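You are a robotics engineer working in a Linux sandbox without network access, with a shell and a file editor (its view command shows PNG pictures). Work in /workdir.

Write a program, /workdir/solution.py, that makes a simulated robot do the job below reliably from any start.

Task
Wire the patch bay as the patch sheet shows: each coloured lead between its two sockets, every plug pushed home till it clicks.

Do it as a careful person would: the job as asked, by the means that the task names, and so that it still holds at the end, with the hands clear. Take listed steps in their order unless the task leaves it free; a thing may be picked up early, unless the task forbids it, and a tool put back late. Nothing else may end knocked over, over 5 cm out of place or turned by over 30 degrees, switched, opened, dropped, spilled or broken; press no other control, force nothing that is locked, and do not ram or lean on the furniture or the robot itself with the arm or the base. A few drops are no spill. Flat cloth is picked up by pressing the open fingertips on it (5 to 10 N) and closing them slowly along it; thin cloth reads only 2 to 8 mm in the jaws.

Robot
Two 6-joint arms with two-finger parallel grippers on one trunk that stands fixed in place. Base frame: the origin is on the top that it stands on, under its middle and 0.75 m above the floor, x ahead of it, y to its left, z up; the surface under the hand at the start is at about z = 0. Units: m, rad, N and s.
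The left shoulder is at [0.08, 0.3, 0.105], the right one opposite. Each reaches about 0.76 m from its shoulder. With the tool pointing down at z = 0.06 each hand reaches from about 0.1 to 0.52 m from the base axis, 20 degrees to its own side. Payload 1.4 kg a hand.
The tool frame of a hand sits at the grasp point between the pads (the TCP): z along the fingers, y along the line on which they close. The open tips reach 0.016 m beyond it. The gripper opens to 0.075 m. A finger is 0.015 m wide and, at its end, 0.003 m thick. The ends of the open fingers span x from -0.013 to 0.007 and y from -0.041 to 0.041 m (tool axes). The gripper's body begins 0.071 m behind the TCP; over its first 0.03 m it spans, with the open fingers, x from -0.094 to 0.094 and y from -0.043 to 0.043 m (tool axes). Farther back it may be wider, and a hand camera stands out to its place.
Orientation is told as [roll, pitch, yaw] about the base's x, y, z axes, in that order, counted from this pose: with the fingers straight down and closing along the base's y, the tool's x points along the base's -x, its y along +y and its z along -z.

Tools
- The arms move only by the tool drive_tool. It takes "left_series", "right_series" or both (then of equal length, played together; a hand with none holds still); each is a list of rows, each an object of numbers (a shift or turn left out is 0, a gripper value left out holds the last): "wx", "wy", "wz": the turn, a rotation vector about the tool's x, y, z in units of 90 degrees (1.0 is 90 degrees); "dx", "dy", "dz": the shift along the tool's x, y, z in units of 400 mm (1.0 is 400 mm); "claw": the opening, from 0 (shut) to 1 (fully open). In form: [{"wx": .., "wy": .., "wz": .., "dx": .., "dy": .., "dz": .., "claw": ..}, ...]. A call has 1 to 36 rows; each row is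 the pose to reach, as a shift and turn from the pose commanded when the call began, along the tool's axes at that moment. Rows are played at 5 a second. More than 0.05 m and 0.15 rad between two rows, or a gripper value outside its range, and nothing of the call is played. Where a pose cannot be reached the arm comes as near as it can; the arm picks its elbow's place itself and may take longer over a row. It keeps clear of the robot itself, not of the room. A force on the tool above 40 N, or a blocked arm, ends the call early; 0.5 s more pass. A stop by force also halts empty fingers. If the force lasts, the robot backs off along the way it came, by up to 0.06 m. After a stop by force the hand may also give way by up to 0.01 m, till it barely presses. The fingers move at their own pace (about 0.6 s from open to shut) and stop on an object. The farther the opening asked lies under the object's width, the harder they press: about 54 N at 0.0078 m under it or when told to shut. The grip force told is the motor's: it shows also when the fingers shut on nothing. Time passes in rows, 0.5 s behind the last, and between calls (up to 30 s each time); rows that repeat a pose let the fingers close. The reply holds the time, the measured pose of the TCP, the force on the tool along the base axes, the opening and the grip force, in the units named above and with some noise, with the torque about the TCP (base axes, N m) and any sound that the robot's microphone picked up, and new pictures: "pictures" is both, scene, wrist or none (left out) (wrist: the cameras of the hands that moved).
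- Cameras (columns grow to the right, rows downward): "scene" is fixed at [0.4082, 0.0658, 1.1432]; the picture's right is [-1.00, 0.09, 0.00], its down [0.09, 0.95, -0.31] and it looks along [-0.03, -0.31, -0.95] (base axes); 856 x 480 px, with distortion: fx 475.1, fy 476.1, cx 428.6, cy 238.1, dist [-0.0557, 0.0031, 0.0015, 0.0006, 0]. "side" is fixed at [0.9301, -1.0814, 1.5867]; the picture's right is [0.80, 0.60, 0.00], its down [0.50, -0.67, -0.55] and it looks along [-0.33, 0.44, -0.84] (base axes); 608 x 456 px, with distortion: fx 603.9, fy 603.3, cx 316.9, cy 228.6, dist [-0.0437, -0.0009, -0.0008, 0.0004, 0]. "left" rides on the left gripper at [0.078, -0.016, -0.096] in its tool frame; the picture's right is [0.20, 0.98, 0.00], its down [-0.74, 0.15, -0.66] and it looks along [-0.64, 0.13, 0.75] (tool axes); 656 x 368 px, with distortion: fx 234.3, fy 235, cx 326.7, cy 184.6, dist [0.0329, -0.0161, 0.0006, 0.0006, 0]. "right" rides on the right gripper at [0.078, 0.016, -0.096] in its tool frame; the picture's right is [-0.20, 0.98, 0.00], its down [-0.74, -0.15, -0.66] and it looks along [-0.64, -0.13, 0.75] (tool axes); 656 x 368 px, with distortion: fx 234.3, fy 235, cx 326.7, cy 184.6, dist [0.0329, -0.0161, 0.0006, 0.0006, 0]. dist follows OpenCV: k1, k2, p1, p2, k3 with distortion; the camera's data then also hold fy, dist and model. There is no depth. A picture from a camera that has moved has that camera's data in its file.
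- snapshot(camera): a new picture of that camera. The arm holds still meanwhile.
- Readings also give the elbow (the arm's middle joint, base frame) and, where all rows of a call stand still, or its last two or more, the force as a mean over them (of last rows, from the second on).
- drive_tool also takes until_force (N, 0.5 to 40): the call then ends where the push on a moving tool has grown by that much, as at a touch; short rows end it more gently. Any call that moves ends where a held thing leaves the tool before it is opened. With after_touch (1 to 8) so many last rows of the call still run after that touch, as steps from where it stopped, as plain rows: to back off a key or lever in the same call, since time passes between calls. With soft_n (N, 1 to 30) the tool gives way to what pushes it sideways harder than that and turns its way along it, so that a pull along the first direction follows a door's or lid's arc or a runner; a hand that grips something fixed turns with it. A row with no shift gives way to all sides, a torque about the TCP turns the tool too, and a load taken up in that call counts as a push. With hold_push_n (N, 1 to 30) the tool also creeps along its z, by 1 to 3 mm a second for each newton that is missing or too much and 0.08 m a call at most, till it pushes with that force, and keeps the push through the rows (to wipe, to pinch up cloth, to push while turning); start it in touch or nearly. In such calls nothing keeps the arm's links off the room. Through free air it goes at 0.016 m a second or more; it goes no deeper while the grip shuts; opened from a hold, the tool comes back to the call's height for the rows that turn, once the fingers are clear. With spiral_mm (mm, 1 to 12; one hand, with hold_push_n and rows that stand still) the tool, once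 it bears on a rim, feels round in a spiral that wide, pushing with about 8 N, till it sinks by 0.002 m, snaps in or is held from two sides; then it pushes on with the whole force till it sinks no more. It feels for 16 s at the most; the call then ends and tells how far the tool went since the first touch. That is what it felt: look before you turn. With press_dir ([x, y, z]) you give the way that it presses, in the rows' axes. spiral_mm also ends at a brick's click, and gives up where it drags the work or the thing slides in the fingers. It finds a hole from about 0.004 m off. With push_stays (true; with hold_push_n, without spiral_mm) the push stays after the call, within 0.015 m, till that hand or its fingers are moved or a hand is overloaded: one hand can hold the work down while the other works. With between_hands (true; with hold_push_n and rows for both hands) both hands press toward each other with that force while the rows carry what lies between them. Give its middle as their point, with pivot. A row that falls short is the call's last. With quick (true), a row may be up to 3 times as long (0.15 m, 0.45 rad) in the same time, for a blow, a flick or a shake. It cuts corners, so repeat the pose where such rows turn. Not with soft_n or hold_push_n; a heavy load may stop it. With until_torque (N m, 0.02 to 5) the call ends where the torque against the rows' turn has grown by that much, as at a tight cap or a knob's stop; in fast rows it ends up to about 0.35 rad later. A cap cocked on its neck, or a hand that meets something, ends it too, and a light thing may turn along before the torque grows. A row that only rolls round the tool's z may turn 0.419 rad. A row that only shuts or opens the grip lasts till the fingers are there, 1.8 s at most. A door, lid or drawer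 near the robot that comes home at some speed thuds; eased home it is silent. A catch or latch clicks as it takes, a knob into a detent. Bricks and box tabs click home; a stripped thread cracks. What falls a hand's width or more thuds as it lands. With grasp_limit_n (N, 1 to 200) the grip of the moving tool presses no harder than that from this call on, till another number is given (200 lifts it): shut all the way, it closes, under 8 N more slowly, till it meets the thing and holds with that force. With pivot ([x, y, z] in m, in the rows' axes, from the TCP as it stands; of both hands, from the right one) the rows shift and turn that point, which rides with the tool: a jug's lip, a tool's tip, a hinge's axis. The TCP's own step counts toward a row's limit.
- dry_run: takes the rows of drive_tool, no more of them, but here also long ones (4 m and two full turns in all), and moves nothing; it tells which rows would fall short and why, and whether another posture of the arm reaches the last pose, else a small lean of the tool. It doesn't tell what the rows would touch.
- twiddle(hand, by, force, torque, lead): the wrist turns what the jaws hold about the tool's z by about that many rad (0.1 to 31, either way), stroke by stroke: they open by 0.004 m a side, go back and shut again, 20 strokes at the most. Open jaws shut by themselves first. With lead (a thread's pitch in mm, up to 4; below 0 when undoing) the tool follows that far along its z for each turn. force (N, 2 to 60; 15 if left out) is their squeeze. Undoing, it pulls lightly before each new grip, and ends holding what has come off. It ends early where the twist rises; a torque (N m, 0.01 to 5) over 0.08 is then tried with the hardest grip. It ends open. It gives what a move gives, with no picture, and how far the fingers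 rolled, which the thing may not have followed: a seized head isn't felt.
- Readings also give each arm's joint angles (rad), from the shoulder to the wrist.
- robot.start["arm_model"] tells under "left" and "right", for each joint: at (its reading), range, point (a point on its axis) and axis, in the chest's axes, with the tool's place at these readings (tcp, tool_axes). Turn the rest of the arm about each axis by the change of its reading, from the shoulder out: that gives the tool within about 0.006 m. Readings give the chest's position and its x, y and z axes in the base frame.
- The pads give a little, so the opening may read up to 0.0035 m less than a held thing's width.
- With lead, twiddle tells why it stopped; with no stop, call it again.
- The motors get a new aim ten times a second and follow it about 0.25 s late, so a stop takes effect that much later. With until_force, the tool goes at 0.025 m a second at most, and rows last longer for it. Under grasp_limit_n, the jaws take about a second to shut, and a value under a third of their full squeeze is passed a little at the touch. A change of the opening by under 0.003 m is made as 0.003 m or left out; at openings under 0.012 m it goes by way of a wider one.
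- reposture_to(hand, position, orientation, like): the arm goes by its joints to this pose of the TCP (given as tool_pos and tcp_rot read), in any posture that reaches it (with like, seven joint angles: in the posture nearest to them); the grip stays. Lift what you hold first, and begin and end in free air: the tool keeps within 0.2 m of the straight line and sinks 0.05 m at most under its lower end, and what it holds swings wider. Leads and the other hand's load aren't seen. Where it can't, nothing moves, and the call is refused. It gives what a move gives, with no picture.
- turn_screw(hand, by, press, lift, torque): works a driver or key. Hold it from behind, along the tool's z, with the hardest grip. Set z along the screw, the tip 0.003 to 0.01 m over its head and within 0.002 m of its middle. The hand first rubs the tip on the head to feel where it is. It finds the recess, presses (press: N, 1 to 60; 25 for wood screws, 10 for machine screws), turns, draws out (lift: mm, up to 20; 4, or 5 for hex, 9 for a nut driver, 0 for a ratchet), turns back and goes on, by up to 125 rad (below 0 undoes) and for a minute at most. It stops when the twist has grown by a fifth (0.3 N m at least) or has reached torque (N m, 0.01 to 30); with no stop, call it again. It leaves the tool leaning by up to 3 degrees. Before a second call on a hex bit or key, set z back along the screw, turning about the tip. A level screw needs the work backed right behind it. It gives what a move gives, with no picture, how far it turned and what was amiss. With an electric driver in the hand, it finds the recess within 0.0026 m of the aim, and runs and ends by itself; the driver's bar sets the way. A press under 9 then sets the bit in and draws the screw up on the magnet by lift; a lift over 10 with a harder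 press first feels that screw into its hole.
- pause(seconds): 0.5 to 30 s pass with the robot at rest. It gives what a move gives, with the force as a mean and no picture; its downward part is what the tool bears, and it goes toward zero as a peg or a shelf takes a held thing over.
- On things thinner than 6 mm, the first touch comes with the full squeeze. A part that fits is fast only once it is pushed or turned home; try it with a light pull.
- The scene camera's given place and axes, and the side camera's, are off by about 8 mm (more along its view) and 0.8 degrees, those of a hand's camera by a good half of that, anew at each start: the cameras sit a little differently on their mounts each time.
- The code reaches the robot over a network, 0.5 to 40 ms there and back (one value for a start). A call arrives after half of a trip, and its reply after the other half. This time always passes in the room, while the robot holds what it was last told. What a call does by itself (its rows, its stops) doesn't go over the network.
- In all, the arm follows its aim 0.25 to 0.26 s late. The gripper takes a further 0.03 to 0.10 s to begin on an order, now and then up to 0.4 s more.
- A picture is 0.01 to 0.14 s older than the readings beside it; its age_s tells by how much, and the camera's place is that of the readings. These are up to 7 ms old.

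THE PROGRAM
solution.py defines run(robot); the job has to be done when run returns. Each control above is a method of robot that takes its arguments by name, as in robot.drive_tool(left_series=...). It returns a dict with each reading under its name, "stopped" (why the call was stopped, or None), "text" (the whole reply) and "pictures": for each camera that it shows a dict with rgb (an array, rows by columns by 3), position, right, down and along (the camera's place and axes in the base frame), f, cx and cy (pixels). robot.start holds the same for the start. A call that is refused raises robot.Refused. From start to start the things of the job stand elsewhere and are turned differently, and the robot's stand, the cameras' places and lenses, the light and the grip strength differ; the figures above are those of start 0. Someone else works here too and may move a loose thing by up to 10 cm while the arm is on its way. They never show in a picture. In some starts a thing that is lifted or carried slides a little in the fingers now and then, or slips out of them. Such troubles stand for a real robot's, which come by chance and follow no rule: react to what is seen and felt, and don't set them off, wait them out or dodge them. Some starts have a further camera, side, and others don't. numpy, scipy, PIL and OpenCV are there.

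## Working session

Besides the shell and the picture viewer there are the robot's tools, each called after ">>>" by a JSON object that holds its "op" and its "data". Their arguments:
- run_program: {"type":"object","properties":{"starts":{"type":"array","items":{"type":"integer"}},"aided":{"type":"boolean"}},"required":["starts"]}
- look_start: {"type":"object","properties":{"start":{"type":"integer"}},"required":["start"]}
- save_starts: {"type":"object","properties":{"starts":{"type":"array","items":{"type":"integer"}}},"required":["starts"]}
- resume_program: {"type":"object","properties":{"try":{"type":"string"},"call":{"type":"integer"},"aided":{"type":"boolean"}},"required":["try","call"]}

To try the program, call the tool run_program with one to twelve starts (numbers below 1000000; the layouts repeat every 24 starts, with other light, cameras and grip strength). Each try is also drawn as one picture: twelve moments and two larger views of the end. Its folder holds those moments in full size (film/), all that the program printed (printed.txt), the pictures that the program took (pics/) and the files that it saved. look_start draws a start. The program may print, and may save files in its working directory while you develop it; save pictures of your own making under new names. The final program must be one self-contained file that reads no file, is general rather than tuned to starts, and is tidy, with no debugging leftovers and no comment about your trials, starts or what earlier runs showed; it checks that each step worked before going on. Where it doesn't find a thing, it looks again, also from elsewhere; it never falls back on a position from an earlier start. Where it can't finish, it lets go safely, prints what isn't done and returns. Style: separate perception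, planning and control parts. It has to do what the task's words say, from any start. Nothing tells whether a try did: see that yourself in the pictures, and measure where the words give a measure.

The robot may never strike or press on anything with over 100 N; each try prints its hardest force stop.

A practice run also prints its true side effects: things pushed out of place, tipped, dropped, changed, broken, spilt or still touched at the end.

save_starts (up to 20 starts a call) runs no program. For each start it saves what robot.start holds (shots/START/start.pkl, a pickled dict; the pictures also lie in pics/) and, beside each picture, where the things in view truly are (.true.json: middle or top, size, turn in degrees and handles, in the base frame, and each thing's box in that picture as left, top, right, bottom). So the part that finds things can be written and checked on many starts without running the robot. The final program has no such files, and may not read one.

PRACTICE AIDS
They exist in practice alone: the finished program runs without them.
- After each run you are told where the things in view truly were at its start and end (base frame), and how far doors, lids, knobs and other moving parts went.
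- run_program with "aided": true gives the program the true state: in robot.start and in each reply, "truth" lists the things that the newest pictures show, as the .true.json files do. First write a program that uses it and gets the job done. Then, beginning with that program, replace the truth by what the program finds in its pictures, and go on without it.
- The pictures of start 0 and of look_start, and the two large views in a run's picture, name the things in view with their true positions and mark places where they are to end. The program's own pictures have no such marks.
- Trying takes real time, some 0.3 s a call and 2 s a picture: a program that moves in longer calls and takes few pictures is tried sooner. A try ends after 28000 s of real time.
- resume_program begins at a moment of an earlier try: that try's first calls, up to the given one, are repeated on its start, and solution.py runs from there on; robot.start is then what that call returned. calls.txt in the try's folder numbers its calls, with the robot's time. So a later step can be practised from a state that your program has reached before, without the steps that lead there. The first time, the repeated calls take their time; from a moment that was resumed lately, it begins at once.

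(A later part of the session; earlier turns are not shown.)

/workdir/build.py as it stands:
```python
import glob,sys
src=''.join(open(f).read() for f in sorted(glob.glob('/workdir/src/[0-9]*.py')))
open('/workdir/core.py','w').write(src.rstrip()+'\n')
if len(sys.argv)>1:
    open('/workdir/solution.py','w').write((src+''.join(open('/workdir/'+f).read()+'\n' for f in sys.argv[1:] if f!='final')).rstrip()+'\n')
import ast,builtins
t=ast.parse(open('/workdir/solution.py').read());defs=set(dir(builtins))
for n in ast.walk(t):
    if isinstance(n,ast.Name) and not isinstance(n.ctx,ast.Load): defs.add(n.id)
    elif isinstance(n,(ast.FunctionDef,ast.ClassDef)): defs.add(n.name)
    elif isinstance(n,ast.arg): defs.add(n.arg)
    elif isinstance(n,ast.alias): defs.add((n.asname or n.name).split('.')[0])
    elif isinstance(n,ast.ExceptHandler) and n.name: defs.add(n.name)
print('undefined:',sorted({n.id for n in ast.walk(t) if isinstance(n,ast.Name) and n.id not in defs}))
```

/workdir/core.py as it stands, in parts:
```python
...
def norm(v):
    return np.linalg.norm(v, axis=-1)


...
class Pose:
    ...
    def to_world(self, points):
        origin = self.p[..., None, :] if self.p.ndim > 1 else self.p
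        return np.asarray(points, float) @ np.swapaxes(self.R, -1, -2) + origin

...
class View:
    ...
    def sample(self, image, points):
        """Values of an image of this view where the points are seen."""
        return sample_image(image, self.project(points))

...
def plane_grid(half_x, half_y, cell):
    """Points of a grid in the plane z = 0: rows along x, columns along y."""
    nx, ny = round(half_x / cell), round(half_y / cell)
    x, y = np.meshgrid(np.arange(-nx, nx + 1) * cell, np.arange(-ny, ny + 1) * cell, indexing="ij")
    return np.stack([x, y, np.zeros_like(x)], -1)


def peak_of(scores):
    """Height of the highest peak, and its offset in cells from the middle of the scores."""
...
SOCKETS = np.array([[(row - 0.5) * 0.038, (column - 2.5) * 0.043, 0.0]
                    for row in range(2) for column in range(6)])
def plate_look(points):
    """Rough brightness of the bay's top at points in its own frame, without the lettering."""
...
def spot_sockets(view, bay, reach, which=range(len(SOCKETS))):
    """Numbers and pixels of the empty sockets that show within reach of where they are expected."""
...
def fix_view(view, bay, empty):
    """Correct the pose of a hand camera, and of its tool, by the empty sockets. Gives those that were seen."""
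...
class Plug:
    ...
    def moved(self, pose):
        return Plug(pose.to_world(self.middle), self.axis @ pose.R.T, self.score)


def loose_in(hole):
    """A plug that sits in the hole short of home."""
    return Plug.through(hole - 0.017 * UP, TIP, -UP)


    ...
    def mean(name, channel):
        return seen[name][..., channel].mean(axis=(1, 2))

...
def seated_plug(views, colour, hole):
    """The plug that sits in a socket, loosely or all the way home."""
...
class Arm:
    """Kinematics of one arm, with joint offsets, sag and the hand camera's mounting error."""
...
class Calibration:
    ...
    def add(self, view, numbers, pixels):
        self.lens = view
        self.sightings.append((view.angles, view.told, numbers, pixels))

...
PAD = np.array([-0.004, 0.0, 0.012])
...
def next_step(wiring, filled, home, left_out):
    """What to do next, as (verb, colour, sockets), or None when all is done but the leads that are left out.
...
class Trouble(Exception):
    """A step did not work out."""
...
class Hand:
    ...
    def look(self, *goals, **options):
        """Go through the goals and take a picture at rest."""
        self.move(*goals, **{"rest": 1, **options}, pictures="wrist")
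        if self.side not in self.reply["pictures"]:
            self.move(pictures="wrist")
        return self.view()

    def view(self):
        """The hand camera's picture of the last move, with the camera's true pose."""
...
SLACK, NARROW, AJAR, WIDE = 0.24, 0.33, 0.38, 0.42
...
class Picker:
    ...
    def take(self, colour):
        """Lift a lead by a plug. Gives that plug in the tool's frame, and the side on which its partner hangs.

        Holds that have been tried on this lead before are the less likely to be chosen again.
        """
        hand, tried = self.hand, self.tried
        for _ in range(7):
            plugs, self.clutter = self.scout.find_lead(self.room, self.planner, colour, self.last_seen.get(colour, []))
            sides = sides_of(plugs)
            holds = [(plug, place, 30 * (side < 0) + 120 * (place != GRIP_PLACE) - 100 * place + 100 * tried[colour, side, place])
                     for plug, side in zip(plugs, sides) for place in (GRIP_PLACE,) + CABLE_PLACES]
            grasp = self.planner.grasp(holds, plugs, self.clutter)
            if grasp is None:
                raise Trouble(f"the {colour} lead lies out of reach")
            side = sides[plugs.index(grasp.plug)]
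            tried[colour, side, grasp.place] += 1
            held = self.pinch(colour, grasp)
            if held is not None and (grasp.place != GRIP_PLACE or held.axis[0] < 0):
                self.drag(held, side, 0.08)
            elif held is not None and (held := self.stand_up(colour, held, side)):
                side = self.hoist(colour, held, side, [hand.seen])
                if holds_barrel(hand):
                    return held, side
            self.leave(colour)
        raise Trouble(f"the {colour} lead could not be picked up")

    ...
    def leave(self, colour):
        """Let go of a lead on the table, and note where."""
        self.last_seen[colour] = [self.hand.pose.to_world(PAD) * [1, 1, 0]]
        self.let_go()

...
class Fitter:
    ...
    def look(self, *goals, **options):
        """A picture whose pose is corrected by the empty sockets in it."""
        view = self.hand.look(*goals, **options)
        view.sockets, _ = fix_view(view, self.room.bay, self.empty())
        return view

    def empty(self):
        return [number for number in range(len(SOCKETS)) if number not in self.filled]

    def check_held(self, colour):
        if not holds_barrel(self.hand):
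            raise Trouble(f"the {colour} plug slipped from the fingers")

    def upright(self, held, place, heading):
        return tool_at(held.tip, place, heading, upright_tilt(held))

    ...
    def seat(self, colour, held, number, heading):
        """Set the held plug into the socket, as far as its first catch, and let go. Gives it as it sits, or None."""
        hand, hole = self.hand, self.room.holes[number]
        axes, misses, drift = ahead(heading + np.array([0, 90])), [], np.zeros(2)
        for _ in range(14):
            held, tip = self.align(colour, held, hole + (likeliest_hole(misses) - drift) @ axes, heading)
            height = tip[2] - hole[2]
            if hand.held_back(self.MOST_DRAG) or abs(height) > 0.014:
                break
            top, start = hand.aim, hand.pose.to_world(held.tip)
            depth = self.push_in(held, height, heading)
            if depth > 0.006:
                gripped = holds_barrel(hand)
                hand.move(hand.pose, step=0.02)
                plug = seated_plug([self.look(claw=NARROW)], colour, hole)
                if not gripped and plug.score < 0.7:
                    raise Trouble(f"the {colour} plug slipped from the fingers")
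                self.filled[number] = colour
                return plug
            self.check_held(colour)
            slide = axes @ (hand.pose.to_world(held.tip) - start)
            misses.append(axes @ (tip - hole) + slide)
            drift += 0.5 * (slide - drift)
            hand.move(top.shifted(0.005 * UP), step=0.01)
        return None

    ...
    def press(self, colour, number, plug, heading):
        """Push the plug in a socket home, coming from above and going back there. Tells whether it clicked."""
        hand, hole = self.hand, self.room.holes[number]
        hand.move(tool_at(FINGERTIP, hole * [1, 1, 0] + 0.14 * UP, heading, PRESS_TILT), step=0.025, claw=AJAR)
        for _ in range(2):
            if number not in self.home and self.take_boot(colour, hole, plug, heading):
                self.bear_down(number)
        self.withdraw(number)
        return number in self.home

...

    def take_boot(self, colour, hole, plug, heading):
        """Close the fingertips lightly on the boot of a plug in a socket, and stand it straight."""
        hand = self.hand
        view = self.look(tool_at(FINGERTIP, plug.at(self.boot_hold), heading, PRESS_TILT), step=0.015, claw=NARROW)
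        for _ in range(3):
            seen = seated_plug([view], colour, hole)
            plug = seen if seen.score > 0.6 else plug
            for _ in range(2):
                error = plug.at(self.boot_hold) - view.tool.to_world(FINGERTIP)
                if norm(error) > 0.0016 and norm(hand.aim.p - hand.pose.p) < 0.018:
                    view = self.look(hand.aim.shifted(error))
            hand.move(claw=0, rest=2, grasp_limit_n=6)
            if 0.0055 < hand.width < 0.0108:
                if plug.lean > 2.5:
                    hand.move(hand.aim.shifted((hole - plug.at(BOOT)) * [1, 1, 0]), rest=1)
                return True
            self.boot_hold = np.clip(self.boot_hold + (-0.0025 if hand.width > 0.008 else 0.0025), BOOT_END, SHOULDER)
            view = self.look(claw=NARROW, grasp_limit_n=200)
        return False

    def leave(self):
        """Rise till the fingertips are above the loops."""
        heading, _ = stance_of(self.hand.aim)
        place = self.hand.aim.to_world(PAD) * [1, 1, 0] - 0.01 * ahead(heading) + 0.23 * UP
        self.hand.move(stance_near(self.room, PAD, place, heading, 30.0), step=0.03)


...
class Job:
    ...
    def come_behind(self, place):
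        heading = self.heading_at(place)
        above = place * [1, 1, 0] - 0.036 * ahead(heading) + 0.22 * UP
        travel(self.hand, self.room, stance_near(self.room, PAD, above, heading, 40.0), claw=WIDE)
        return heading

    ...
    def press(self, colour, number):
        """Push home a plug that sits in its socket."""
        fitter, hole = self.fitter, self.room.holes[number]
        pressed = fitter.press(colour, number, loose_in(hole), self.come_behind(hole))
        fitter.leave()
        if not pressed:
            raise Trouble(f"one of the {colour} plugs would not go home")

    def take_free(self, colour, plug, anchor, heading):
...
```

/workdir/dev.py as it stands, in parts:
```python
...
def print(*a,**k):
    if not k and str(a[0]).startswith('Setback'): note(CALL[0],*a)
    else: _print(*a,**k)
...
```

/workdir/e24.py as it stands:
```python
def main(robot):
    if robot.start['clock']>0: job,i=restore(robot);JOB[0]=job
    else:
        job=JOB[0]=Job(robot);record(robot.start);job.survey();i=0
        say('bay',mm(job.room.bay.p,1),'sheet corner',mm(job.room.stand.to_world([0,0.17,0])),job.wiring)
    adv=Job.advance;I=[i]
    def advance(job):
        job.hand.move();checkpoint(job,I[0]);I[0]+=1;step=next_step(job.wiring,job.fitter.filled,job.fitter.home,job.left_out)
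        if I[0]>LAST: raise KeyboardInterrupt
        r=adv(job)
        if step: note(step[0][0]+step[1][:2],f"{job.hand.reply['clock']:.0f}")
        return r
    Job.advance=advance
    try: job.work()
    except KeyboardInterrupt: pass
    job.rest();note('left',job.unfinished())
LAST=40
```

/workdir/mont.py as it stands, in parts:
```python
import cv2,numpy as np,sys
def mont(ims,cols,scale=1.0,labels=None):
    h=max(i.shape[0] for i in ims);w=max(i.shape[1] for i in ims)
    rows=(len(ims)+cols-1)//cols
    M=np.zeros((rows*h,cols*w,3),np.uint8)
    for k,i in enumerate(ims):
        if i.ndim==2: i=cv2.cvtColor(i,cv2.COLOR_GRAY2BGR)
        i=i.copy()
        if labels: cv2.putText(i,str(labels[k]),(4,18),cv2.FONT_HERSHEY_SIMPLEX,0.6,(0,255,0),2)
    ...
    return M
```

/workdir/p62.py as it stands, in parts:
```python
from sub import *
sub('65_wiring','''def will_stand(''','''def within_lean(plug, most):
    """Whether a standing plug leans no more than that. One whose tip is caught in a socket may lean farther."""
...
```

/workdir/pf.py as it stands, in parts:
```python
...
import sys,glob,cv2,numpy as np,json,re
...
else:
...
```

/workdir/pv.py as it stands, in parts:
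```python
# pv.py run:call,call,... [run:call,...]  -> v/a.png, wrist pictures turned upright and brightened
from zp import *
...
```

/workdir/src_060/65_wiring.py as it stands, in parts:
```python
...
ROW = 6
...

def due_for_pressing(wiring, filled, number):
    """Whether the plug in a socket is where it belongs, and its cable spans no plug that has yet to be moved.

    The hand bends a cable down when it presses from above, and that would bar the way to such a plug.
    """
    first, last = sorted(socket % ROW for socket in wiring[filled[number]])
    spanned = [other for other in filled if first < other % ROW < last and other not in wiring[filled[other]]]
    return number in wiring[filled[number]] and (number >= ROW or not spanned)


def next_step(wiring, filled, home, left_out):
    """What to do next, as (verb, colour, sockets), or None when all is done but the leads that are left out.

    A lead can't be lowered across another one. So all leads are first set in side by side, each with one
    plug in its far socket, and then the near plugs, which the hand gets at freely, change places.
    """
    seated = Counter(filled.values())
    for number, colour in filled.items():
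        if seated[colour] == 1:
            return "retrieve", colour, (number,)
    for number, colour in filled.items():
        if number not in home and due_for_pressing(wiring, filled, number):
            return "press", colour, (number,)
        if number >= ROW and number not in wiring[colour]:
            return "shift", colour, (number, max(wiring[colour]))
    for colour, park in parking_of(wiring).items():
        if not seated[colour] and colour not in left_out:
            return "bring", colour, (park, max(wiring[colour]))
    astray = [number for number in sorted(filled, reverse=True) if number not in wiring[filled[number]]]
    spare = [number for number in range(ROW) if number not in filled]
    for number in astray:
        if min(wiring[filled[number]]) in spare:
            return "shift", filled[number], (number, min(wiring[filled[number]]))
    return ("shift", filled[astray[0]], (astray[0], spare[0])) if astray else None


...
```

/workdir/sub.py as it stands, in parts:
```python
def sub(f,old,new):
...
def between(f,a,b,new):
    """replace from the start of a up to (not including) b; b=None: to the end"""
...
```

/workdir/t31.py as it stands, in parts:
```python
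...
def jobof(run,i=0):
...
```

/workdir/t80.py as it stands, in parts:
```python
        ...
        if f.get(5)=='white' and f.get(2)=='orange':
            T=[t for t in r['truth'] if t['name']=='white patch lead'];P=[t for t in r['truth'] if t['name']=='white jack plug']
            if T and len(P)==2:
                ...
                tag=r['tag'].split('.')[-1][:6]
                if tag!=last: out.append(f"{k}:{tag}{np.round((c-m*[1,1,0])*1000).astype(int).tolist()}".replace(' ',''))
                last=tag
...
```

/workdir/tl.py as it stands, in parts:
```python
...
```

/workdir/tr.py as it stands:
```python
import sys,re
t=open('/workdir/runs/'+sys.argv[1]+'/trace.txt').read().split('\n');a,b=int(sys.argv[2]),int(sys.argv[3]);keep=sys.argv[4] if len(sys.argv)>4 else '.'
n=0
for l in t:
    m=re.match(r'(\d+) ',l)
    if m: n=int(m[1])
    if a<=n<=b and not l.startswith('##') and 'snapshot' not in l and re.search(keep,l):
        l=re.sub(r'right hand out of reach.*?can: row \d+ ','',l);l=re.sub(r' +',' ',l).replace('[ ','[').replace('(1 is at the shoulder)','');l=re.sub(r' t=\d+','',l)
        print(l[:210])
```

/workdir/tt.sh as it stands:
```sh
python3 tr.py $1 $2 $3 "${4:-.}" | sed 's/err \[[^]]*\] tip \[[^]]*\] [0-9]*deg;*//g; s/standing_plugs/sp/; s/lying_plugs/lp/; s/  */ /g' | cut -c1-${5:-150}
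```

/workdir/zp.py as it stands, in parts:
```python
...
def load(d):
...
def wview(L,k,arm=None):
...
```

```bash
cd /workdir; cat > t81.py <<'EOF'
from zp import *
import glob,os
col=sys.argv[2]
for d in sys.argv[1].split(','):
    L=load(d);out=[];last=None
    for k in sorted(L):
        r=L[k]
        if not(r.get('truth') and r['pictures']): continue
        f=r.get('filled',{})
        if col in f.values():
            T=[t for t in r['truth'] if t['name']==col+' patch lead'];P=[t for t in r['truth'] if t['name']==col+' jack plug']
            if T and len(P)==2:
                m=np.mean([p['centre'] for p in P],axis=0);c=np.array(T[0]['centre'])
                tag=r['tag'].split('.');tag=tag[0][:2]+'.'+tag[-1][:6]+''.join(f'{n:x}' for n in f if f[n]==col)
                if tag!=last: out.append(f"{k}:{tag}{np.round((c-m*[1,1,0])*1000).astype(int).tolist()}".replace(' ',''))
                last=tag
    print(d,*out)
EOF
python3 t81.py 053_start3010,053_start4809 white; sh tt.sh 053_start3010 344 377 "" 120 | grep -v "^ "; python3 pv.py 053_start3010:347,353,359,361,363,376
```

```text
053_start3010 216:br.step_ba[9,-11,167] 217:br.take_ua[9,-11,167] 222:br.aligna[16,-8,173] 236:br.seata[6,-11,163] 242:pr.take_ba3[20,-24,152] 254:br.find_la3[9,-8,157] 256:br.pincha3[9,-8,157] 261:br.swivela3[9,-8,157] 264:br.stand_a3[9,-8,157] 265:br.hoista3[9,-8,157] 267:br.landa3[9,-8,157] 294:br.aligna3[9,-8,157] 302:br.seata3[9,-8,157] 303:br.step_ba3[9,-8,157] 304:br.take_ua3[9,-8,157] 309:br.aligna3[9,-8,157] 320:br.seata3[9,-8,157] 323:br.take_ba3[15,-14,154] 335:pr.take_ba3[16,-15,153] 347:sh.take_ua3[9,-8,157] 352:sh.aligna[9,-18,164] 360:sh.seata[-2,-17,154] 363:sh.take_ba5[-3,-37,134] 376:sh.take_ua5[-14,-40,105] 393:sh.aligna5[-9,-25,116] 400:sh.seata5[-8,-22,107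] 403:sh.take_ba5[-13,-27,91] 416:sh.take_ua5[-10,-30,95] 421:sh.aligna5[-10,-30,95] 428:sh.seata5[-10,-30,95] 433:sh.take_ua5[-10,-30,95] 438:sh.aligna5[-10,-30,95] 446:sh.seata5[-10,-30,95] 449:sh.take_ba5[-10,-30,95] 462:pr.take_ba5[-10,-30,95] 474:in.inspeca5[-10,-30,95]
053_start4809 230:br.step_b3[9,-7,167] 231:br.take_u3[9,-7,167] 236:br.align3[9,-15,174] 247:br.seat3[10,-5,163] 250:br.take_b3a[25,-17,153] 263:br.find_l3a[13,-1,156] 265:br.pinch3a[13,-1,156] 270:br.swivel3a[13,-1,156] 273:br.stand_3a[13,-1,156] 274:br.hoist3a[13,-1,156] 276:br.land3a[13,-1,156] 288:br.align3a[13,-1,156] 295:br.seat3a[13,-1,156] 296:br.step_b3a[13,-1,156] 297:br.take_u3a[13,-1,156] 302:br.align3a[13,-1,156] 311:br.seat3a[13,-1,156] 314:br.take_b3a[21,-9,152] 326:pr.take_b3a[22,-9,152] 339:sh.take_u3a[13,-2,156] 344:sh.aligna[21,-3,165] 351:sh.seata[11,-2,156] 354:sh.take_ba5[18,-8,152] 366:sh.take_ua5[10,1,150] 371:sh.aligna5[10,1,150] 380:sh.seata5[10,1,150] 383:sh.take_ba5[11,2,150] 394:sh.take_ua5[10,1,150] 399:sh.aligna5[10,1,150] 436:sh.seata5[10,1,150] 441:sh.take_ua5[10,1,150] 446:sh.aligna5[10,1,150] 452:sh.seata5[10,1,150] 455:sh.take_ba5[10,1,150] 468:pr.take_ba5[10,1,150] 481:in.inspeca5[10,1,150]
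344 press.leave p=[215 -180 227] 0/30/-0 e=[-2 2 -3] w=24.7 
345 p=[215 -180 227] 0/30/-0 e=[-1 1 -3] w=24.7 
CHECKPOINT 7 call 345
346 shift.come_behind p=[237 -258 221] -18/34/-0 e=[0 0 1] w=31.7 
347 unplug.take_upright p=[244 -259 88] -18/52/0 e=[-1 1 2] w=31.7 
348 unplug.take_upright p=[273 -269 78] -18/52/0 e=[-1 1 0] w=31.7 
349 unplug.take_upright p=[273 -270 78] -19/52/0 e=[-1 -0 1] w=12.6 
350 unplug.draw_out p=[271 -270 106] -18/52/-0 e=[-3 1 -3] w=12.6 
351 shift.finish p=[270 -182 110] -45/51/0 e=[-2 3 -0] w=12.6 
352 seat.align p=[270 -183 103] -45/51/0 e=[-2 2 -1] w=12.6 
353 seat.align p=[271 -186 101] -45/53/1 e=[-2 1 -1] w=12.6 
354 seat.push_in p=[270 -186 91] -45/53/1 e=[0 1 1] w=12.6 
355 seat.push_in p=[271 -186 87] -45/53/1 e=[1 0 4] w=12.6 
356 seat.push_in p=[270 -185 81] -45/53/1 e=[4 -1 8] w=12.6 
357 seat.push_in p=[270 -185 79] -45/53/2 e=[7 -2 16] w=12.4 
358 seat.push_in p=[271 -186 77] -44/54/1 e=[8 -2 16] w=12.6 
359 finish.seat p=[271 -186 78] -44/54/1 e=[-0 -0 1] w=12.6 
360 finish.seat p=[271 -186 78] -44/54/1 e=[-0 -0 1] w=24.7 
361 finish.withdraw p=[223 -147 148] -32/33/0 e=[-0 -0 -4] w=24.7 
362 finish.press p=[269 -185 142] -44/15/0 e=[-2 -2 -2] w=28.6 
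363 press.take_boot p=[268 -184 103] -44/15/-0 e=[-2 -2 1] w=24.7 
364 press.take_boot p=[269 -184 102] -44/15/-1 e=[-5 -4 -0] w=24.7 
365 press.take_boot p=[271 -182 102] -44/15/-1 e=[-5 -4 -1] w=24.7 
366 press.take_boot p=[271 -182 102] -44/15/-1 e=[-5 -4 -1] w=6.8 
367 press.bear_down p=[270 -182 102] -44/15/-1 e=[4 2 12] w=6.8 
368 press.bear_down p=[270 -182 94] -44/15/-2 e=[12 5 15] w=6.8 
369 press.bear_down p=[269 -182 90] -44/15/-1 e=[17 8 26] w=6.8 heard: snap
370 press.bear_down p=[270 -182 91] -44/15/-1 e=[0 -0 1] w=6.8 
371 press.bear_down p=[268 -182 92] -44/15/-1 e=[-1 -0 1] w=24.8 
372 press.withdraw p=[224 -146 148] -33/33/0 e=[0 -0 -4] w=24.8 
373 finish.leave p=[216 -140 227] -1/33/-0 e=[1 -0 -3] w=24.8 
374 p=[216 -141 227] -1/33/-0 e=[1 -0 -3] w=24.8 
CHECKPOINT 8 call 374
375 shift.come_behind p=[244 -289 221] -36/40/0 e=[-0 0 1] w=31.9 
376 unplug.take_upright p=[251 -292 88] -41/52/2 e=[1 2 1] w=31.9 
377 unplug.take_upright p=[278 -307 79] -42/53/3 e=[3 7 2] w=32.0 
```

View /workdir/v/a.png

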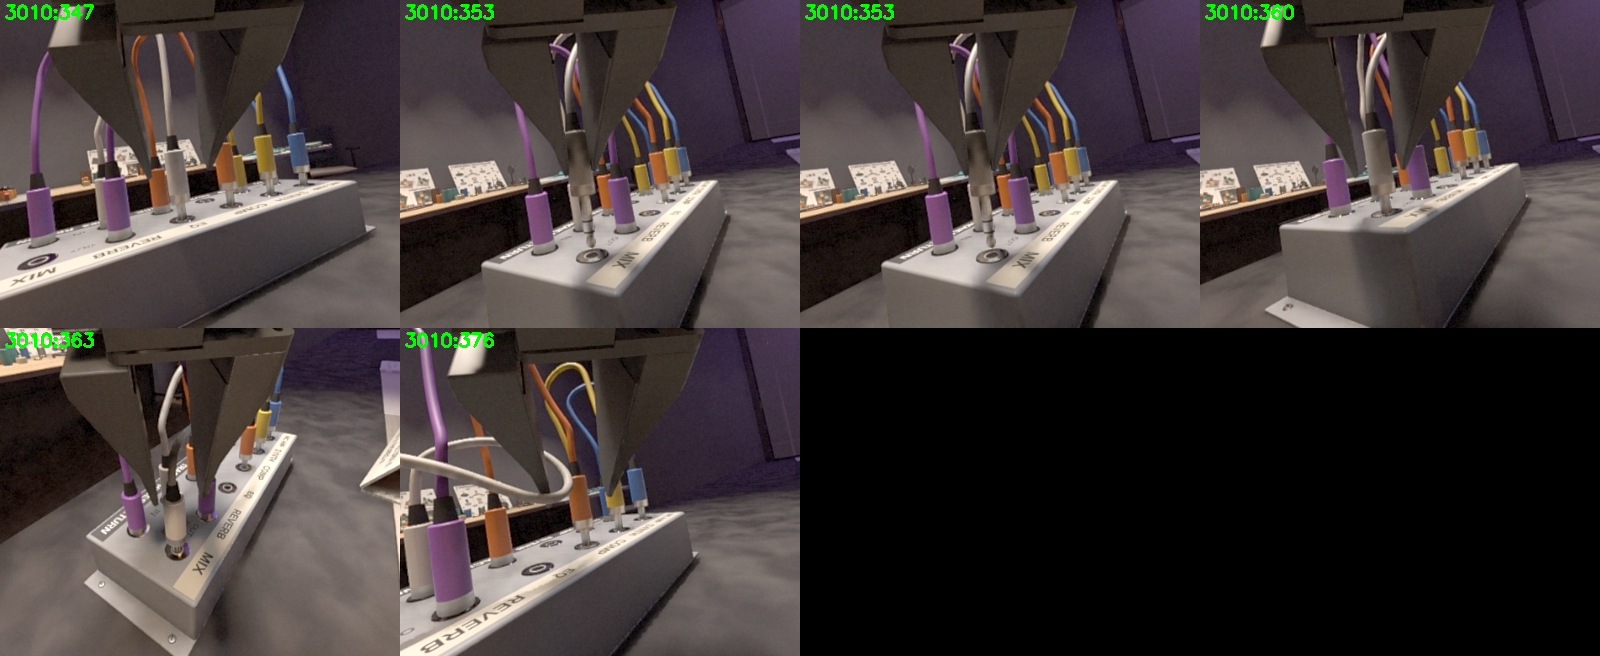

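```bash
cd /workdir; cat src/20_bay.py; grep -n "def seated_plug" -A22 src/30_plugs.py; grep -n "\.sockets" src/*.py
```

```text
# =============================================================================
# Perception: the bay
# =============================================================================

BAY_HEIGHT = 0.045
BAY_HALF = np.array([0.050, 0.1335])
BAY_FOOT = 0.014
SOCKETS = np.array([[(row - 0.5) * 0.038, (column - 2.5) * 0.043, 0.0]
                    for row in range(2) for column in range(6)])


def plate_look(points):
    """Rough brightness of the bay's top at points in its own frame, without the lettering."""
    x, y = points[..., 0], points[..., 1]
    look = np.where(x < -0.0325, 1.25, np.where((x > 0.033) & (x < 0.048), 0.3, 1.0))
    radius = norm(points[..., None, :] - SOCKETS).min(axis=-1)
    look = look * np.interp(radius * 1000, [3.2, 3.6, 4.4, 4.8, 8.7, 9.3], [0, 0.9, 0.9, 0, 0, 1])
    return np.where((abs(x) < BAY_HALF[0]) & (abs(y) < BAY_HALF[1]), look, 0.0).astype(np.float32)


def local_contrast(image, valid, fine, coarse):
    """Band-pass with its amplitude evened out, so that shade and glare count little."""
    def blur(values, sigma):
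        return cv2.GaussianBlur(values * valid, (0, 0), sigma) / (cv2.GaussianBlur(valid, (0, 0), sigma) + 1e-3)
    band = blur(image, fine) - blur(image, coarse)
    return band / np.sqrt(blur(band * band, coarse) + 0.005) * valid


def find_plate(view, guess, reach, turns_deg):
    """The bay's pose as this view has it, searched for round a guess, and how well it matches."""
    cell = 0.0015
    half = BAY_HALF + 0.012
    look = plate_look(plane_grid(*half, cell))
    look = local_contrast(look, np.ones_like(look), 1.0, 5.0)
    grid = plane_grid(*(half + reach), cell)
    best = (-1.0, guess)
    for angle in np.radians(turns_deg):
        pose = Pose(guess.p, turn([0, 0, angle]) @ guess.R)
        pixels = view.project(pose.to_world(grid))
        seen = local_contrast(sample_image(view.grey, pixels), np.floor(sample_image(view.open, pixels) + 1e-3), 1.0, 5.0)
        score, cells = peak_of(cv2.matchTemplate(seen, look, cv2.TM_CCORR) / np.sum(look * look))
        if score > best[0]:
            best = (score, Pose(pose.to_world(np.append(cells * cell, 0)), pose.R))
    return best[1], best[0]


def spot_sockets(view, bay, reach, which=range(len(SOCKETS))):
    """Numbers and pixels of the empty sockets that show within reach of where they are expected."""
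    cell, half = 0.0004, 0.0116
    look = cv2.GaussianBlur(plate_look(plane_grid(half, half, cell) + SOCKETS[2]), (0, 0), 1.3)
    grid = plane_grid(half + reach, half + reach, cell)
    numbers, pixels = [], []
    for number in which:
        patch = view.sample(view.grey, bay.to_world(grid + SOCKETS[number]))
        score, cells = peak_of(cv2.matchTemplate(patch, look, cv2.TM_CCOEFF_NORMED))
        place = SOCKETS[number] + np.append(cells * cell, 0)
        disc = bay.to_world(plane_grid(0.009, 0.009, 0.003) + place)
        if score > 0.6 and np.abs(cells).max() * cell < reach - cell and view.sample(view.open, disc).min() > 0.9:
            numbers.append(number)
            pixels.append(view.project(bay.to_world(place)))
    return np.array(numbers, int), np.array(pixels).reshape(-1, 2)


def fit_camera(view, points, pixels, slack, turn_slack):
    """The camera pose near the view's own that brings the points to the pixels, and their errors."""
    scale = np.repeat([slack, turn_slack], 3)

    def errors(step):
        return view.project(points, view.pose.nudged(step * scale)) - pixels
    step = least_squares(lambda s: np.append(errors(s) / 0.3, s), np.zeros(6), loss="soft_l1").x
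    return view.pose.nudged(step * scale), norm(errors(step))


def survey_sockets(view, bay):
    """Numbers and pixels of the sockets in a view whose pose may be off by centimetres."""
    seen, score = find_plate(view, bay, 0.04, [-3, 0, 3])
    told = view.pose
    view.pose = bay @ seen.inverse() @ told
    for reach in (0.008, 0.004, 0.002):
        numbers, pixels = spot_sockets(view, bay, reach)
        if len(numbers) < 4:
            break
        view.pose, errors = fit_camera(view, bay.to_world(SOCKETS[numbers]), pixels, 0.01, 0.05)
        numbers, pixels = numbers[errors < 0.6], pixels[errors < 0.6]
    view.pose = told
    return (numbers, pixels) if score > 0.2 and len(numbers) >= 5 else None


def fix_view(view, bay, empty):
    """Correct the pose of a hand camera, and of its tool, by the empty sockets. Gives those that were seen."""
    reckoned, seen = view.pose, ([], [])
    for reach in (0.007, 0.003):
        numbers, pixels = spot_sockets(view, bay, reach, empty)
        view.pose = reckoned
        while len(numbers):
            pose, errors = fit_camera(view, bay.to_world(SOCKETS[numbers]), pixels, 0.002, 0.005)
            if errors.max() < 0.9 and (len(numbers) > 1 or norm(pose.p - reckoned.p) < 0.0025):
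                view.pose, seen = pose, (numbers, pixels)
                break
            numbers, pixels = np.delete(numbers, errors.argmax()), np.delete(pixels, errors.argmax(), axis=0)
    view.tool = view.pose @ reckoned.inverse() @ view.tool
    return seen


288:def seated_plug(views, colour, hole):
289-    """The plug that sits in a socket, loosely or all the way home."""
290-    def build(x):
291-        plugs = Plug.through(hole + x[:, :3] * [1, 1, 0], SHAFT + abs(x[:, 2:3]), np.column_stack([x[:, 3:], -np.ones(len(x))]))
292-        wobble = np.interp(abs(x[:, 2]), [0.012, 0.018], [0.03, 0.12])
293-        plugs.doubt = 0.02 * (np.square(norm(x[:, :2]) / 0.002) + np.square(norm(x[:, 3:]) / wobble) + np.maximum(abs(x[:, 2]) / 0.022, 1) ** 8 - 1)
294-        return plugs
295-    seeds = np.random.default_rng(0).uniform([-0.002, -0.002, 0, -0.12, -0.12], [0.002, 0.002, 0.022, 0.12, 0.12], (900, 5))
296-    return best_plug(judge_in(views, colour, 0.0), build, seeds, np.array([0.001, 0.001, 0.003, 0.04, 0.04]), starts=2)[0]
297-
298-
src/85_fitter.py:26:        view.sockets, _ = fix_view(view, self.room.bay, self.empty())
```

```bash
cd /workdir; cat t31.py | head -30; python3 - <<'EOF'
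import glob,re,collections,numpy as np
S=collections.defaultdict(list)
for f in glob.glob('runs/05[23]_*/trace.txt')+glob.glob('runs/046_*/trace.txt'):
    tag=None
    for l in open(f):
        m=re.match(r'(\d+) (\S+)',l)
        if m: tag=m[2];k=m[1]
        m=re.match(r'\s+seated_plug (\w+) \[.*?\]/\d+ ([\d.]+)',l)
        if m: S[tag].append((float(m[2]),f.split('/')[1],k,m[1]))
for t,v in S.items():
    v.sort();print(t,len(v),np.percentile([x[0] for x in v],[1,5,25,50]).round(2),[x for x in v[:6]])
EOF
```

```text
from zp import *
import glob,core
class U(pickle.Unpickler):
    def persistent_load(s,k): return None if k in('robot','reply') else getattr(core,k[1:])
def jobof(run,i=0):
    job=U(open(sorted(glob.glob(f"/workdir/runs/{run}/ck_*"))[i],"rb")).load()[0];job.room.arm=job.hand.arm;return job
if __name__=='__main__':
  for run in ('030_start0',):
    job=jobof(run);F=job.fitter;room=job.room;arm=job.hand.arm
    for n,taken in ((0,[1,2]),(1,[2]),(2,[1,3]),(3,[4]),(4,[3]),(5,[4]),(6,[0]),(7,[0,1]),(9,[2]),(10,[3]),(11,[4])):
        h=best_heading(room,room.holes[n],taken);t=55 if n<6 else 45;p=tool_at(PAD,room.holes[n]+0.032*UP,h,t);o=room.holes[n]*[1,1,0]
        place=o-0.036*ahead(h);z=p.to_world(CORNER)[2]
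        P=[stance_near(arm,room,CORNER,place+zz*UP,h,s) for zz,s in ((z+0.004,t),(z+0.03,min(t,50)),(0.275,42))]+[stance_near(arm,room,PAD,o-0.01*ahead(h)+0.23*UP,h,30.0),stance_near(arm,room,PAD,o-0.036*ahead(h)+0.22*UP,h,40.0)]
        print(n,h,*['%.0f/%.0f c%.0f t%.0f|'%(*stance_of(q),(q.to_world(CORNER)-o)@ahead(h)*1e3,(q.to_world(FINGERTIP)-o)@ahead(h)*1e3) for q in P],arm.reaches(tool_at(FINGERTIP,o+0.14*UP,h,15.),0.03),'%.0f'%(room.clearance(tool_at(FINGERTIP,o+0.09*UP,h,15.))*1e3))
set_in.seat 178 [0.86 0.93 0.98 1.02] [(0.66, '052_start3007', '646', 'white'), (0.84, '052_start3011', '43', 'blue'), (0.87, '052_start3001', '216', 'white'), (0.91, '052_start3007', '773', 'white'), (0.92, '046_start3000', '40', 'blue'), (0.92, '052_start3011', '294', 'purple')]
finish.seat 306 [0.82 0.88 0.96 1.01] [(0.56, '052_start3005', '58', 'blue'), (0.67, '052_start3011', '423', 'blue'), (0.7, '052_start3001', '233', 'white'), (0.82, '046_start3000', '387', 'blue'), (0.85, '046_start3016', '304', 'white'), (0.86, '046_start3000', '77', 'blue')]
press.take_boot 410 [0.7  0.8  0.91 0.98] [(0.29, '052_start3011', '62', 'blue'), (0.41, '052_start3011', '463', 'blue'), (0.56, '046_start3020', '341', 'orange'), (0.67, '046_start3018', '356', 'orange'), (0.7, '046_start3002', '766', 'orange'), (0.7, '046_start3004', '87', 'blue')]
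unplug.take_upright 144 [0.38 0.59 0.98 1.05] [(0.37, '052_start3001', '386', 'blue'), (0.37, '052_start3011', '397', 'blue'), (0.4, '053_start4809', '394', 'blue'), (0.41, '046_start3013', '357', 'blue'), (0.42, '046_start3017', '340', 'blue'), (0.49, '046_start3000', '374', 'blue')]
inspect 1062 [0.24 0.52 0.8  0.95] [(0.1, '046_start3016', '410', 'yellow'), (0.1, '052_start3001', '450', 'yellow'), (0.12, '046_start3018', '437', 'yellow'), (0.12, '052_start3005', '662', 'yellow'), (0.13, '053_start4801', '456', 'yellow'), (0.15, '052_start3001', '450', 'blue')]
```

```bash
cd /workdir; cat > p65.py <<'EOF'
from sub import *
between('65_wiring','def due_for_pressing','def next_step','''def due_for_pressing(wiring, filled, number):
    """Whether the plug in a socket is where it belongs, and is to be pressed home now.

    A loop that crosses another one leans, and the hand may fold it over when it presses the near plug.
    That would bar the way to other plugs, so such a plug waits till none is left to be moved.
    """
    near, far = sorted(wiring[filled[number]])
    crossing = any((other - near) * (max(wiring[colour]) - far) < 0 for other, colour in filled.items() if other < ROW)
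    astray = any(other not in wiring[colour] for other, colour in filled.items())
    return number == far or number == near and not (crossing and astray)


''')
sub('85_fitter','''    def check_held(self, colour):''','''    def shows_empty(self, view, number):
        return len(spot_sockets(view, self.room.bay, 0.004, [number])[0]) > 0

    def check_held(self, colour):''')
sub('85_fitter','''                plug = seated_plug([self.look(claw=NARROW)], colour, hole)
                if not gripped and plug.score < 0.7:''','''                plug = seated_plug([self.look(claw=NARROW)], colour, hole)
                if plug.score < 0.7 and (not gripped or self.shows_empty(hand.seen, number)):''')
sub('85_fitter','self.take_boot(colour, hole, plug, heading):','self.take_boot(colour, number, plug, heading):')
sub('85_fitter','''    def take_boot(self, colour, hole, plug, heading):
        """Close the fingertips lightly on the boot of a plug in a socket, and stand it straight."""
        hand = self.hand
''','''    def take_boot(self, colour, number, plug, heading):
        """Close the fingertips lightly on the boot of a plug in a socket, and stand it straight."""
        hand, hole = self.hand, self.room.holes[number]
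''')
sub('85_fitter','''            plug = seen if seen.score > 0.6 else plug
''','''            if seen.score < 0.6 and self.shows_empty(view, number):
                del self.filled[number]
                raise Trouble(f"the {colour} plug has come out of its socket")
            plug = seen if seen.score > 0.6 else plug
''')
sub('85_fitter','''        view.sockets, _ = fix_view(view, self.room.bay, self.empty())''','''        view.sockets, _ = fix_view(view, self.room.bay, self.empty())''')
EOF
cat sub.py; python3 p65.py; python3 build.py; grep -n "def due_for" -A14 src/65_wiring.py; cat > t82.py <<'EOF'
from zp import *
from t31 import jobof
import glob,re,collections
res=collections.Counter();odd=[]
for f in sorted(glob.glob('runs/05[23]_*/trace.txt')):
    run=f.split('/')[1];ev=[]
    for l in open(f):
        m=re.match(r'(\d+) (\S+)',l)
        if m: tag=m[2];k=int(m[1])
        m=re.match(r'\s+seated_plug (\w+) \[(.*?)\]/\d+ ([\d.]+)',l)
        if m and (tag.endswith('.seat') or 'take_boot' in tag) and float(m[3])<0.88: ev.append((k,tag,m[1],np.array(m[2].split(),float)/1000,float(m[3]),l.split('T:')[-1].strip()))
    if not ev: continue
    L=load(run);room=jobof(run).room;arm=Arm(L[0],'right')
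    for k,tag,col,p,s,T in ev:
        if 'right' not in L[k]['pictures']: continue
        n=int(norm((room.holes-p)[:,:2]).argmin());v=wview(L,k,arm)
        fix_view(v,room.bay,[i for i in range(12) if i not in L[k]['filled']])
        e=len(spot_sockets(v,room.bay,0.004,[n])[0])>0
        res[tag[-4:],e]+=1
        if e or s<0.7: print(run,k,tag,col,n,s,e,T)
print(res)
EOF
timeout 570 python3 t82.py
```

```text
def sub(f,old,new):
    f='/workdir/src/'+f.removesuffix('.py')+'.py' if f[0].isdigit() else f
    s=open(f).read();assert s.count(old)==1,(f,s.count(old),old[:60]);open(f,'w').write(s.replace(old,new))
def between(f,a,b,new):
    """replace from the start of a up to (not including) b; b=None: to the end"""
    f='/workdir/src/'+f.removesuffix('.py')+'.py' if f[0].isdigit() else f
    s=open(f).read();assert s.count(a)==1,(f,s.count(a),a);i=s.index(a);j=len(s) if b is None else s.index(b,i+1);open(f,'w').write(s[:i]+new+s[j:])
undefined: []
14:def due_for_pressing(wiring, filled, number):
15-    """Whether the plug in a socket is where it belongs, and is to be pressed home now.
16-
17-    A loop that crosses another one leans, and the hand may fold it over when it presses the near plug.
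18-    That would bar the way to other plugs, so such a plug waits till none is left to be moved.
19-    """
20-    near, far = sorted(wiring[filled[number]])
21-    crossing = any((other - near) * (max(wiring[colour]) - far) < 0 for other, colour in filled.items() if other < ROW)
22-    astray = any(other not in wiring[colour] for other, colour in filled.items())
23-    return number == far or number == near and not (crossing and astray)
24-
25-
26-def next_step(wiring, filled, home, left_out):
27-    """What to do next, as (verb, colour, sockets), or None when all is done but the leads that are left out.
28-
052_start3001 216 set_in.seat white 3 0.87 True [271 -269 64]/1 [319 -237 83]/12
052_start3001 233 finish.seat white 10 0.7 True [270 -269 64]/1 [309 -226 65]/1
052_start3001 369 finish.seat orange 3 0.86 True [271 -269 66]/1 [309 -268 54]/0
052_start3003 378 press.take_boot white 5 0.83 True [271 -183 64]/1 [309 -225 54]/0
052_start3005 58 finish.seat blue 6 0.56 True [271 -398 66]/1 [309 -398 64]/1
052_start3007 646 set_in.seat white 10 0.66 False [279 -257 74]/25 [309 -226 70]/1
052_start3007 932 press.take_boot orange 3 0.87 True [271 -269 66]/1 [309 -268 54]/0
052_start3007 1000 press.take_boot blue 2 0.86 True [271 -312 66]/1 [309 -397 54]/1
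052_start3011 59 finish.seat blue 6 0.86 True [271 -398 66]/1 [309 -398 65]/0
052_start3011 62 press.take_boot blue 6 0.29 True [271 -398 66]/1 [309 -398 65]/0
052_start3011 254 press.take_boot white 10 0.86 True [271 -269 66]/1 [310 -226 68]/2
052_start3011 315 press.take_boot purple 11 0.83 True [271 -226 66]/1 [309 -183 65]/0
052_start3011 328 press.take_boot purple 4 0.82 True [271 -226 66]/1 [309 -183 54]/0
052_start3011 357 press.take_boot white 5 0.83 True [270 -183 65]/1 [309 -225 54]/1
052_start3011 384 press.take_boot orange 3 0.77 True [271 -269 66]/1 [309 -269 54]/0
052_start3011 423 finish.seat blue 2 0.67 True [271 -312 65]/1 [309 -397 54]/0
052_start3011 463 press.take_boot blue 2 0.41 True [271 -312 66]/1 [309 -397 54]/0
052_start3012 352 press.take_boot orange 3 0.76 True [271 -269 67]/2 [309 -269 54]/0
052_start3019 56 press.take_boot blue 6 0.86 True [271 -398 66]/1 [309 -397 65]/0
053_start3005 440 press.take_boot blue 2 0.85 True [271 -312 66]/1 [309 -397 54]/0
053_start3010 403 press.take_boot orange 3 0.87 True [271 -269 66]/1 [309 -268 54]/0
053_start3010 428 finish.seat blue 2 0.87 True [271 -312 66]/1 [309 -397 54]/1
053_start3010 462 press.take_boot blue 2 0.78 True [271 -312 66]/1 [309 -397 54]/1
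053_start4801 351 press.take_boot white 5 0.87 True [271 -183 66]/1 [309 -226 54]/0
053_start4801 378 finish.seat orange 3 0.87 True [270 -269 66]/1 [309 -269 54]/0
053_start4807 847 press.take_boot orange 3 0.82 True [271 -269 65]/0 [309 -269 54]/0
053_start4821 335 press.take_boot orange 3 0.86 True [271 -269 66]/1 [309 -268 54]/0
053_start4821 394 press.take_boot blue 2 0.86 True [271 -312 67]/1 [309 -397 54]/1
Counter({('boot', False): 22, ('boot', True): 19, ('seat', True): 8, ('seat', False): 2})
```

```bash
cd /workdir; cp src_060/85_fitter.py src/85_fitter.py; cat > t83.py <<'EOF'
from zp import *
from t31 import jobof
import glob,re,collections
S=collections.defaultdict(list)
def tscore(view,bay,number,reach=0.003):
    cell, half = 0.0004, 0.0116
    look = cv2.GaussianBlur(plate_look(plane_grid(half, half, cell) + SOCKETS[2]), (0, 0), 1.3)
    grid = plane_grid(half + reach, half + reach, cell)
    patch = view.sample(view.grey, bay.to_world(grid + SOCKETS[number]))
    return peak_of(cv2.matchTemplate(patch, look, cv2.TM_CCOEFF_NORMED))[0]
for f in sorted(glob.glob('runs/053_*/trace.txt'))[:8]:
    run=f.split('/')[1];L=load(run);room=jobof(run).room;arm=Arm(L[0],'right');last=None
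    for k,r in L.items():
        tag=r['tag'].split('.')[-1]
        if 'right' in r['pictures'] and tag in('take_boot','take_upright') and last!=tag:
            v=wview(L,k,arm);nums,_=fix_view(v,room.bay,[i for i in range(12) if i not in r['filled']])
            pad=v.tool.to_world(PAD);n=min(r['filled'],key=lambda n:norm((room.holes[n]-pad)[:2]))
            if 'take_free' in r['tag']: continue
            S[tag,'plug'].append(tscore(v,room.bay,n))
            for m in nums:
                if norm(room.holes[m]-room.holes[n])<0.05:
                    S[tag,'empty'].append(tscore(v,room.bay,m));S[tag,'ghost'].append(seated_plug([v],r['filled'][n],room.holes[m]).score)
        last=tag
for k,v in S.items(): print(k,len(v),np.percentile(v,[0,5,25,50,75,95,100]).round(2))
EOF
timeout 570 python3 t83.py
```

```text
('take_boot', 'plug') 79 [0.31 0.47 0.56 0.62 0.68 0.74 0.77]
('take_boot', 'empty') 86 [0.6  0.72 0.85 0.91 0.94 0.95 0.96]
('take_boot', 'ghost') 86 [0.08 0.1  0.11 0.13 0.15 0.68 0.7 ]
('take_upright', 'plug') 34 [0.65 0.69 0.76 0.81 0.84 0.86 0.88]
('take_upright', 'empty') 28 [0.73 0.84 0.88 0.9  0.92 0.93 0.94]
('take_upright', 'ghost') 28 [0.03 0.04 0.08 0.09 0.11 0.14 0.36]
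```

```bash
cd /workdir; cat > p66.py <<'EOF'
from sub import *
sub('85_fitter','''    def upright(self, held, place, heading):''','''    def check_seated(self, colour, number):
        """After a grip at a socket has failed, see in the last picture whether the plug is there at all."""
        view, room = self.hand.seen, self.room
        if seated_plug([view], colour, room.holes[number]).score < 0.6 and len(spot_sockets(view, room.bay, 0.004, [number])[0]):
            del self.filled[number]
            raise Trouble(f"the {colour} plug has come out of its socket")

    def upright(self, held, place, heading):''')
sub('90_job','''        pressed = fitter.press(colour, number, loose_in(hole), self.come_behind(hole))
        fitter.leave()
        if not pressed:
            raise''','''        pressed = fitter.press(colour, number, loose_in(hole), self.come_behind(hole))
        fitter.leave()
        if not pressed:
            fitter.check_seated(colour, number)
            raise''')
sub('90_job','''                return held
        raise Trouble(f"the {colour} plug could not be taken out''','''                return held
        fitter.check_seated(colour, number)
        raise Trouble(f"the {colour} plug could not be taken out''')
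EOF
python3 p66.py; python3 build.py dev.py e24.py; python3 - <<'EOF'
from core import *
w={'yellow':(0,7),'blue':(2,6),'orange':(3,9),'purple':(4,11),'white':(5,10)}
f={};h=set()
while s:=next_step(w,f,h,set()):
    v,c,n=s;print(s,end=' ')
    if v=='bring': f[n[0]]=c;f[n[1]]=c;last=n[1]
    elif v=='shift': del f[n[0]];f[n[1]]=c;last=n[1]
    else: last=n[0]
    if due_for_pressing(w,f,last): h.add(last);print('pressed',last)
    else: print()
EOF
python3 pf.py 060_start7207 190 330 | tail -1; ls runs/060_start7207/pics | grep right.png | cut -c1-4 | tr -d '_' | sort -n | awk '$1>195 && $1<420' | tr '\n' ' '
```

```text
undefined: []
('bring', 'blue', (0, 6)) pressed 6
('bring', 'yellow', (1, 7)) pressed 7
('bring', 'orange', (2, 9)) pressed 9
('bring', 'white', (3, 10)) pressed 10
('bring', 'purple', (4, 11)) pressed 11
('press', 'purple', (4,)) pressed 4
('shift', 'white', (3, 5)) 
('shift', 'orange', (2, 3)) pressed 3
('shift', 'blue', (0, 2)) 
('shift', 'yellow', (1, 0)) pressed 0
('press', 'white', (5,)) pressed 5
('press', 'blue', (2,)) pressed 2
46
198 199 200 201 207 208 216 220 221 233 235 241 249 251 252 258 265 267 274 276 281 285 286 288 290 293 295 297 299 302 304 305 308 311 312 314 316 317 319 322 323 325 327 328 339 341 349 351 353 355 362 364 366 368 370 372 379 381 383 385 392 394 396 398 401 402 404 407 409 411 413 415 417 419 
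```

```bash
cd /workdir; cat > pg.py <<'EOF'
# pg.py run k,k,k -> full upright wrist pictures
import sys,glob,cv2,numpy as np
from zp import mont
d=sys.argv[1];ks=list(map(int,sys.argv[2].split(',')));ims=[]
for k in ks:
    f=glob.glob(f'runs/{d}/pics/{k:03d}_*.png')[0];im=cv2.imread(f)
    if 'right' in f: im=im[::-1,::-1]
    else: im=cv2.resize(im[100:330,430:840],(656,368))
    ims.append((255*(im/255.)**0.6).astype(np.uint8))
cv2.imwrite('v/a.png',mont(ims,min(len(ims),3),1,list(map(str,ks))))
EOF
ls runs/060_start7207/pics | grep -E "^(19|20|21|22)._.*png" | tr '\n' ' '; python3 pg.py 060_start7207 200,207,208,216,220,221,233,235,241
```

```text
190_right.png 191_right.png 198_right.png 199_right.png 200_right.png 201_right.png 207_right.png 208_right.png 216_right.png 220_right.png 221_right.png 
```

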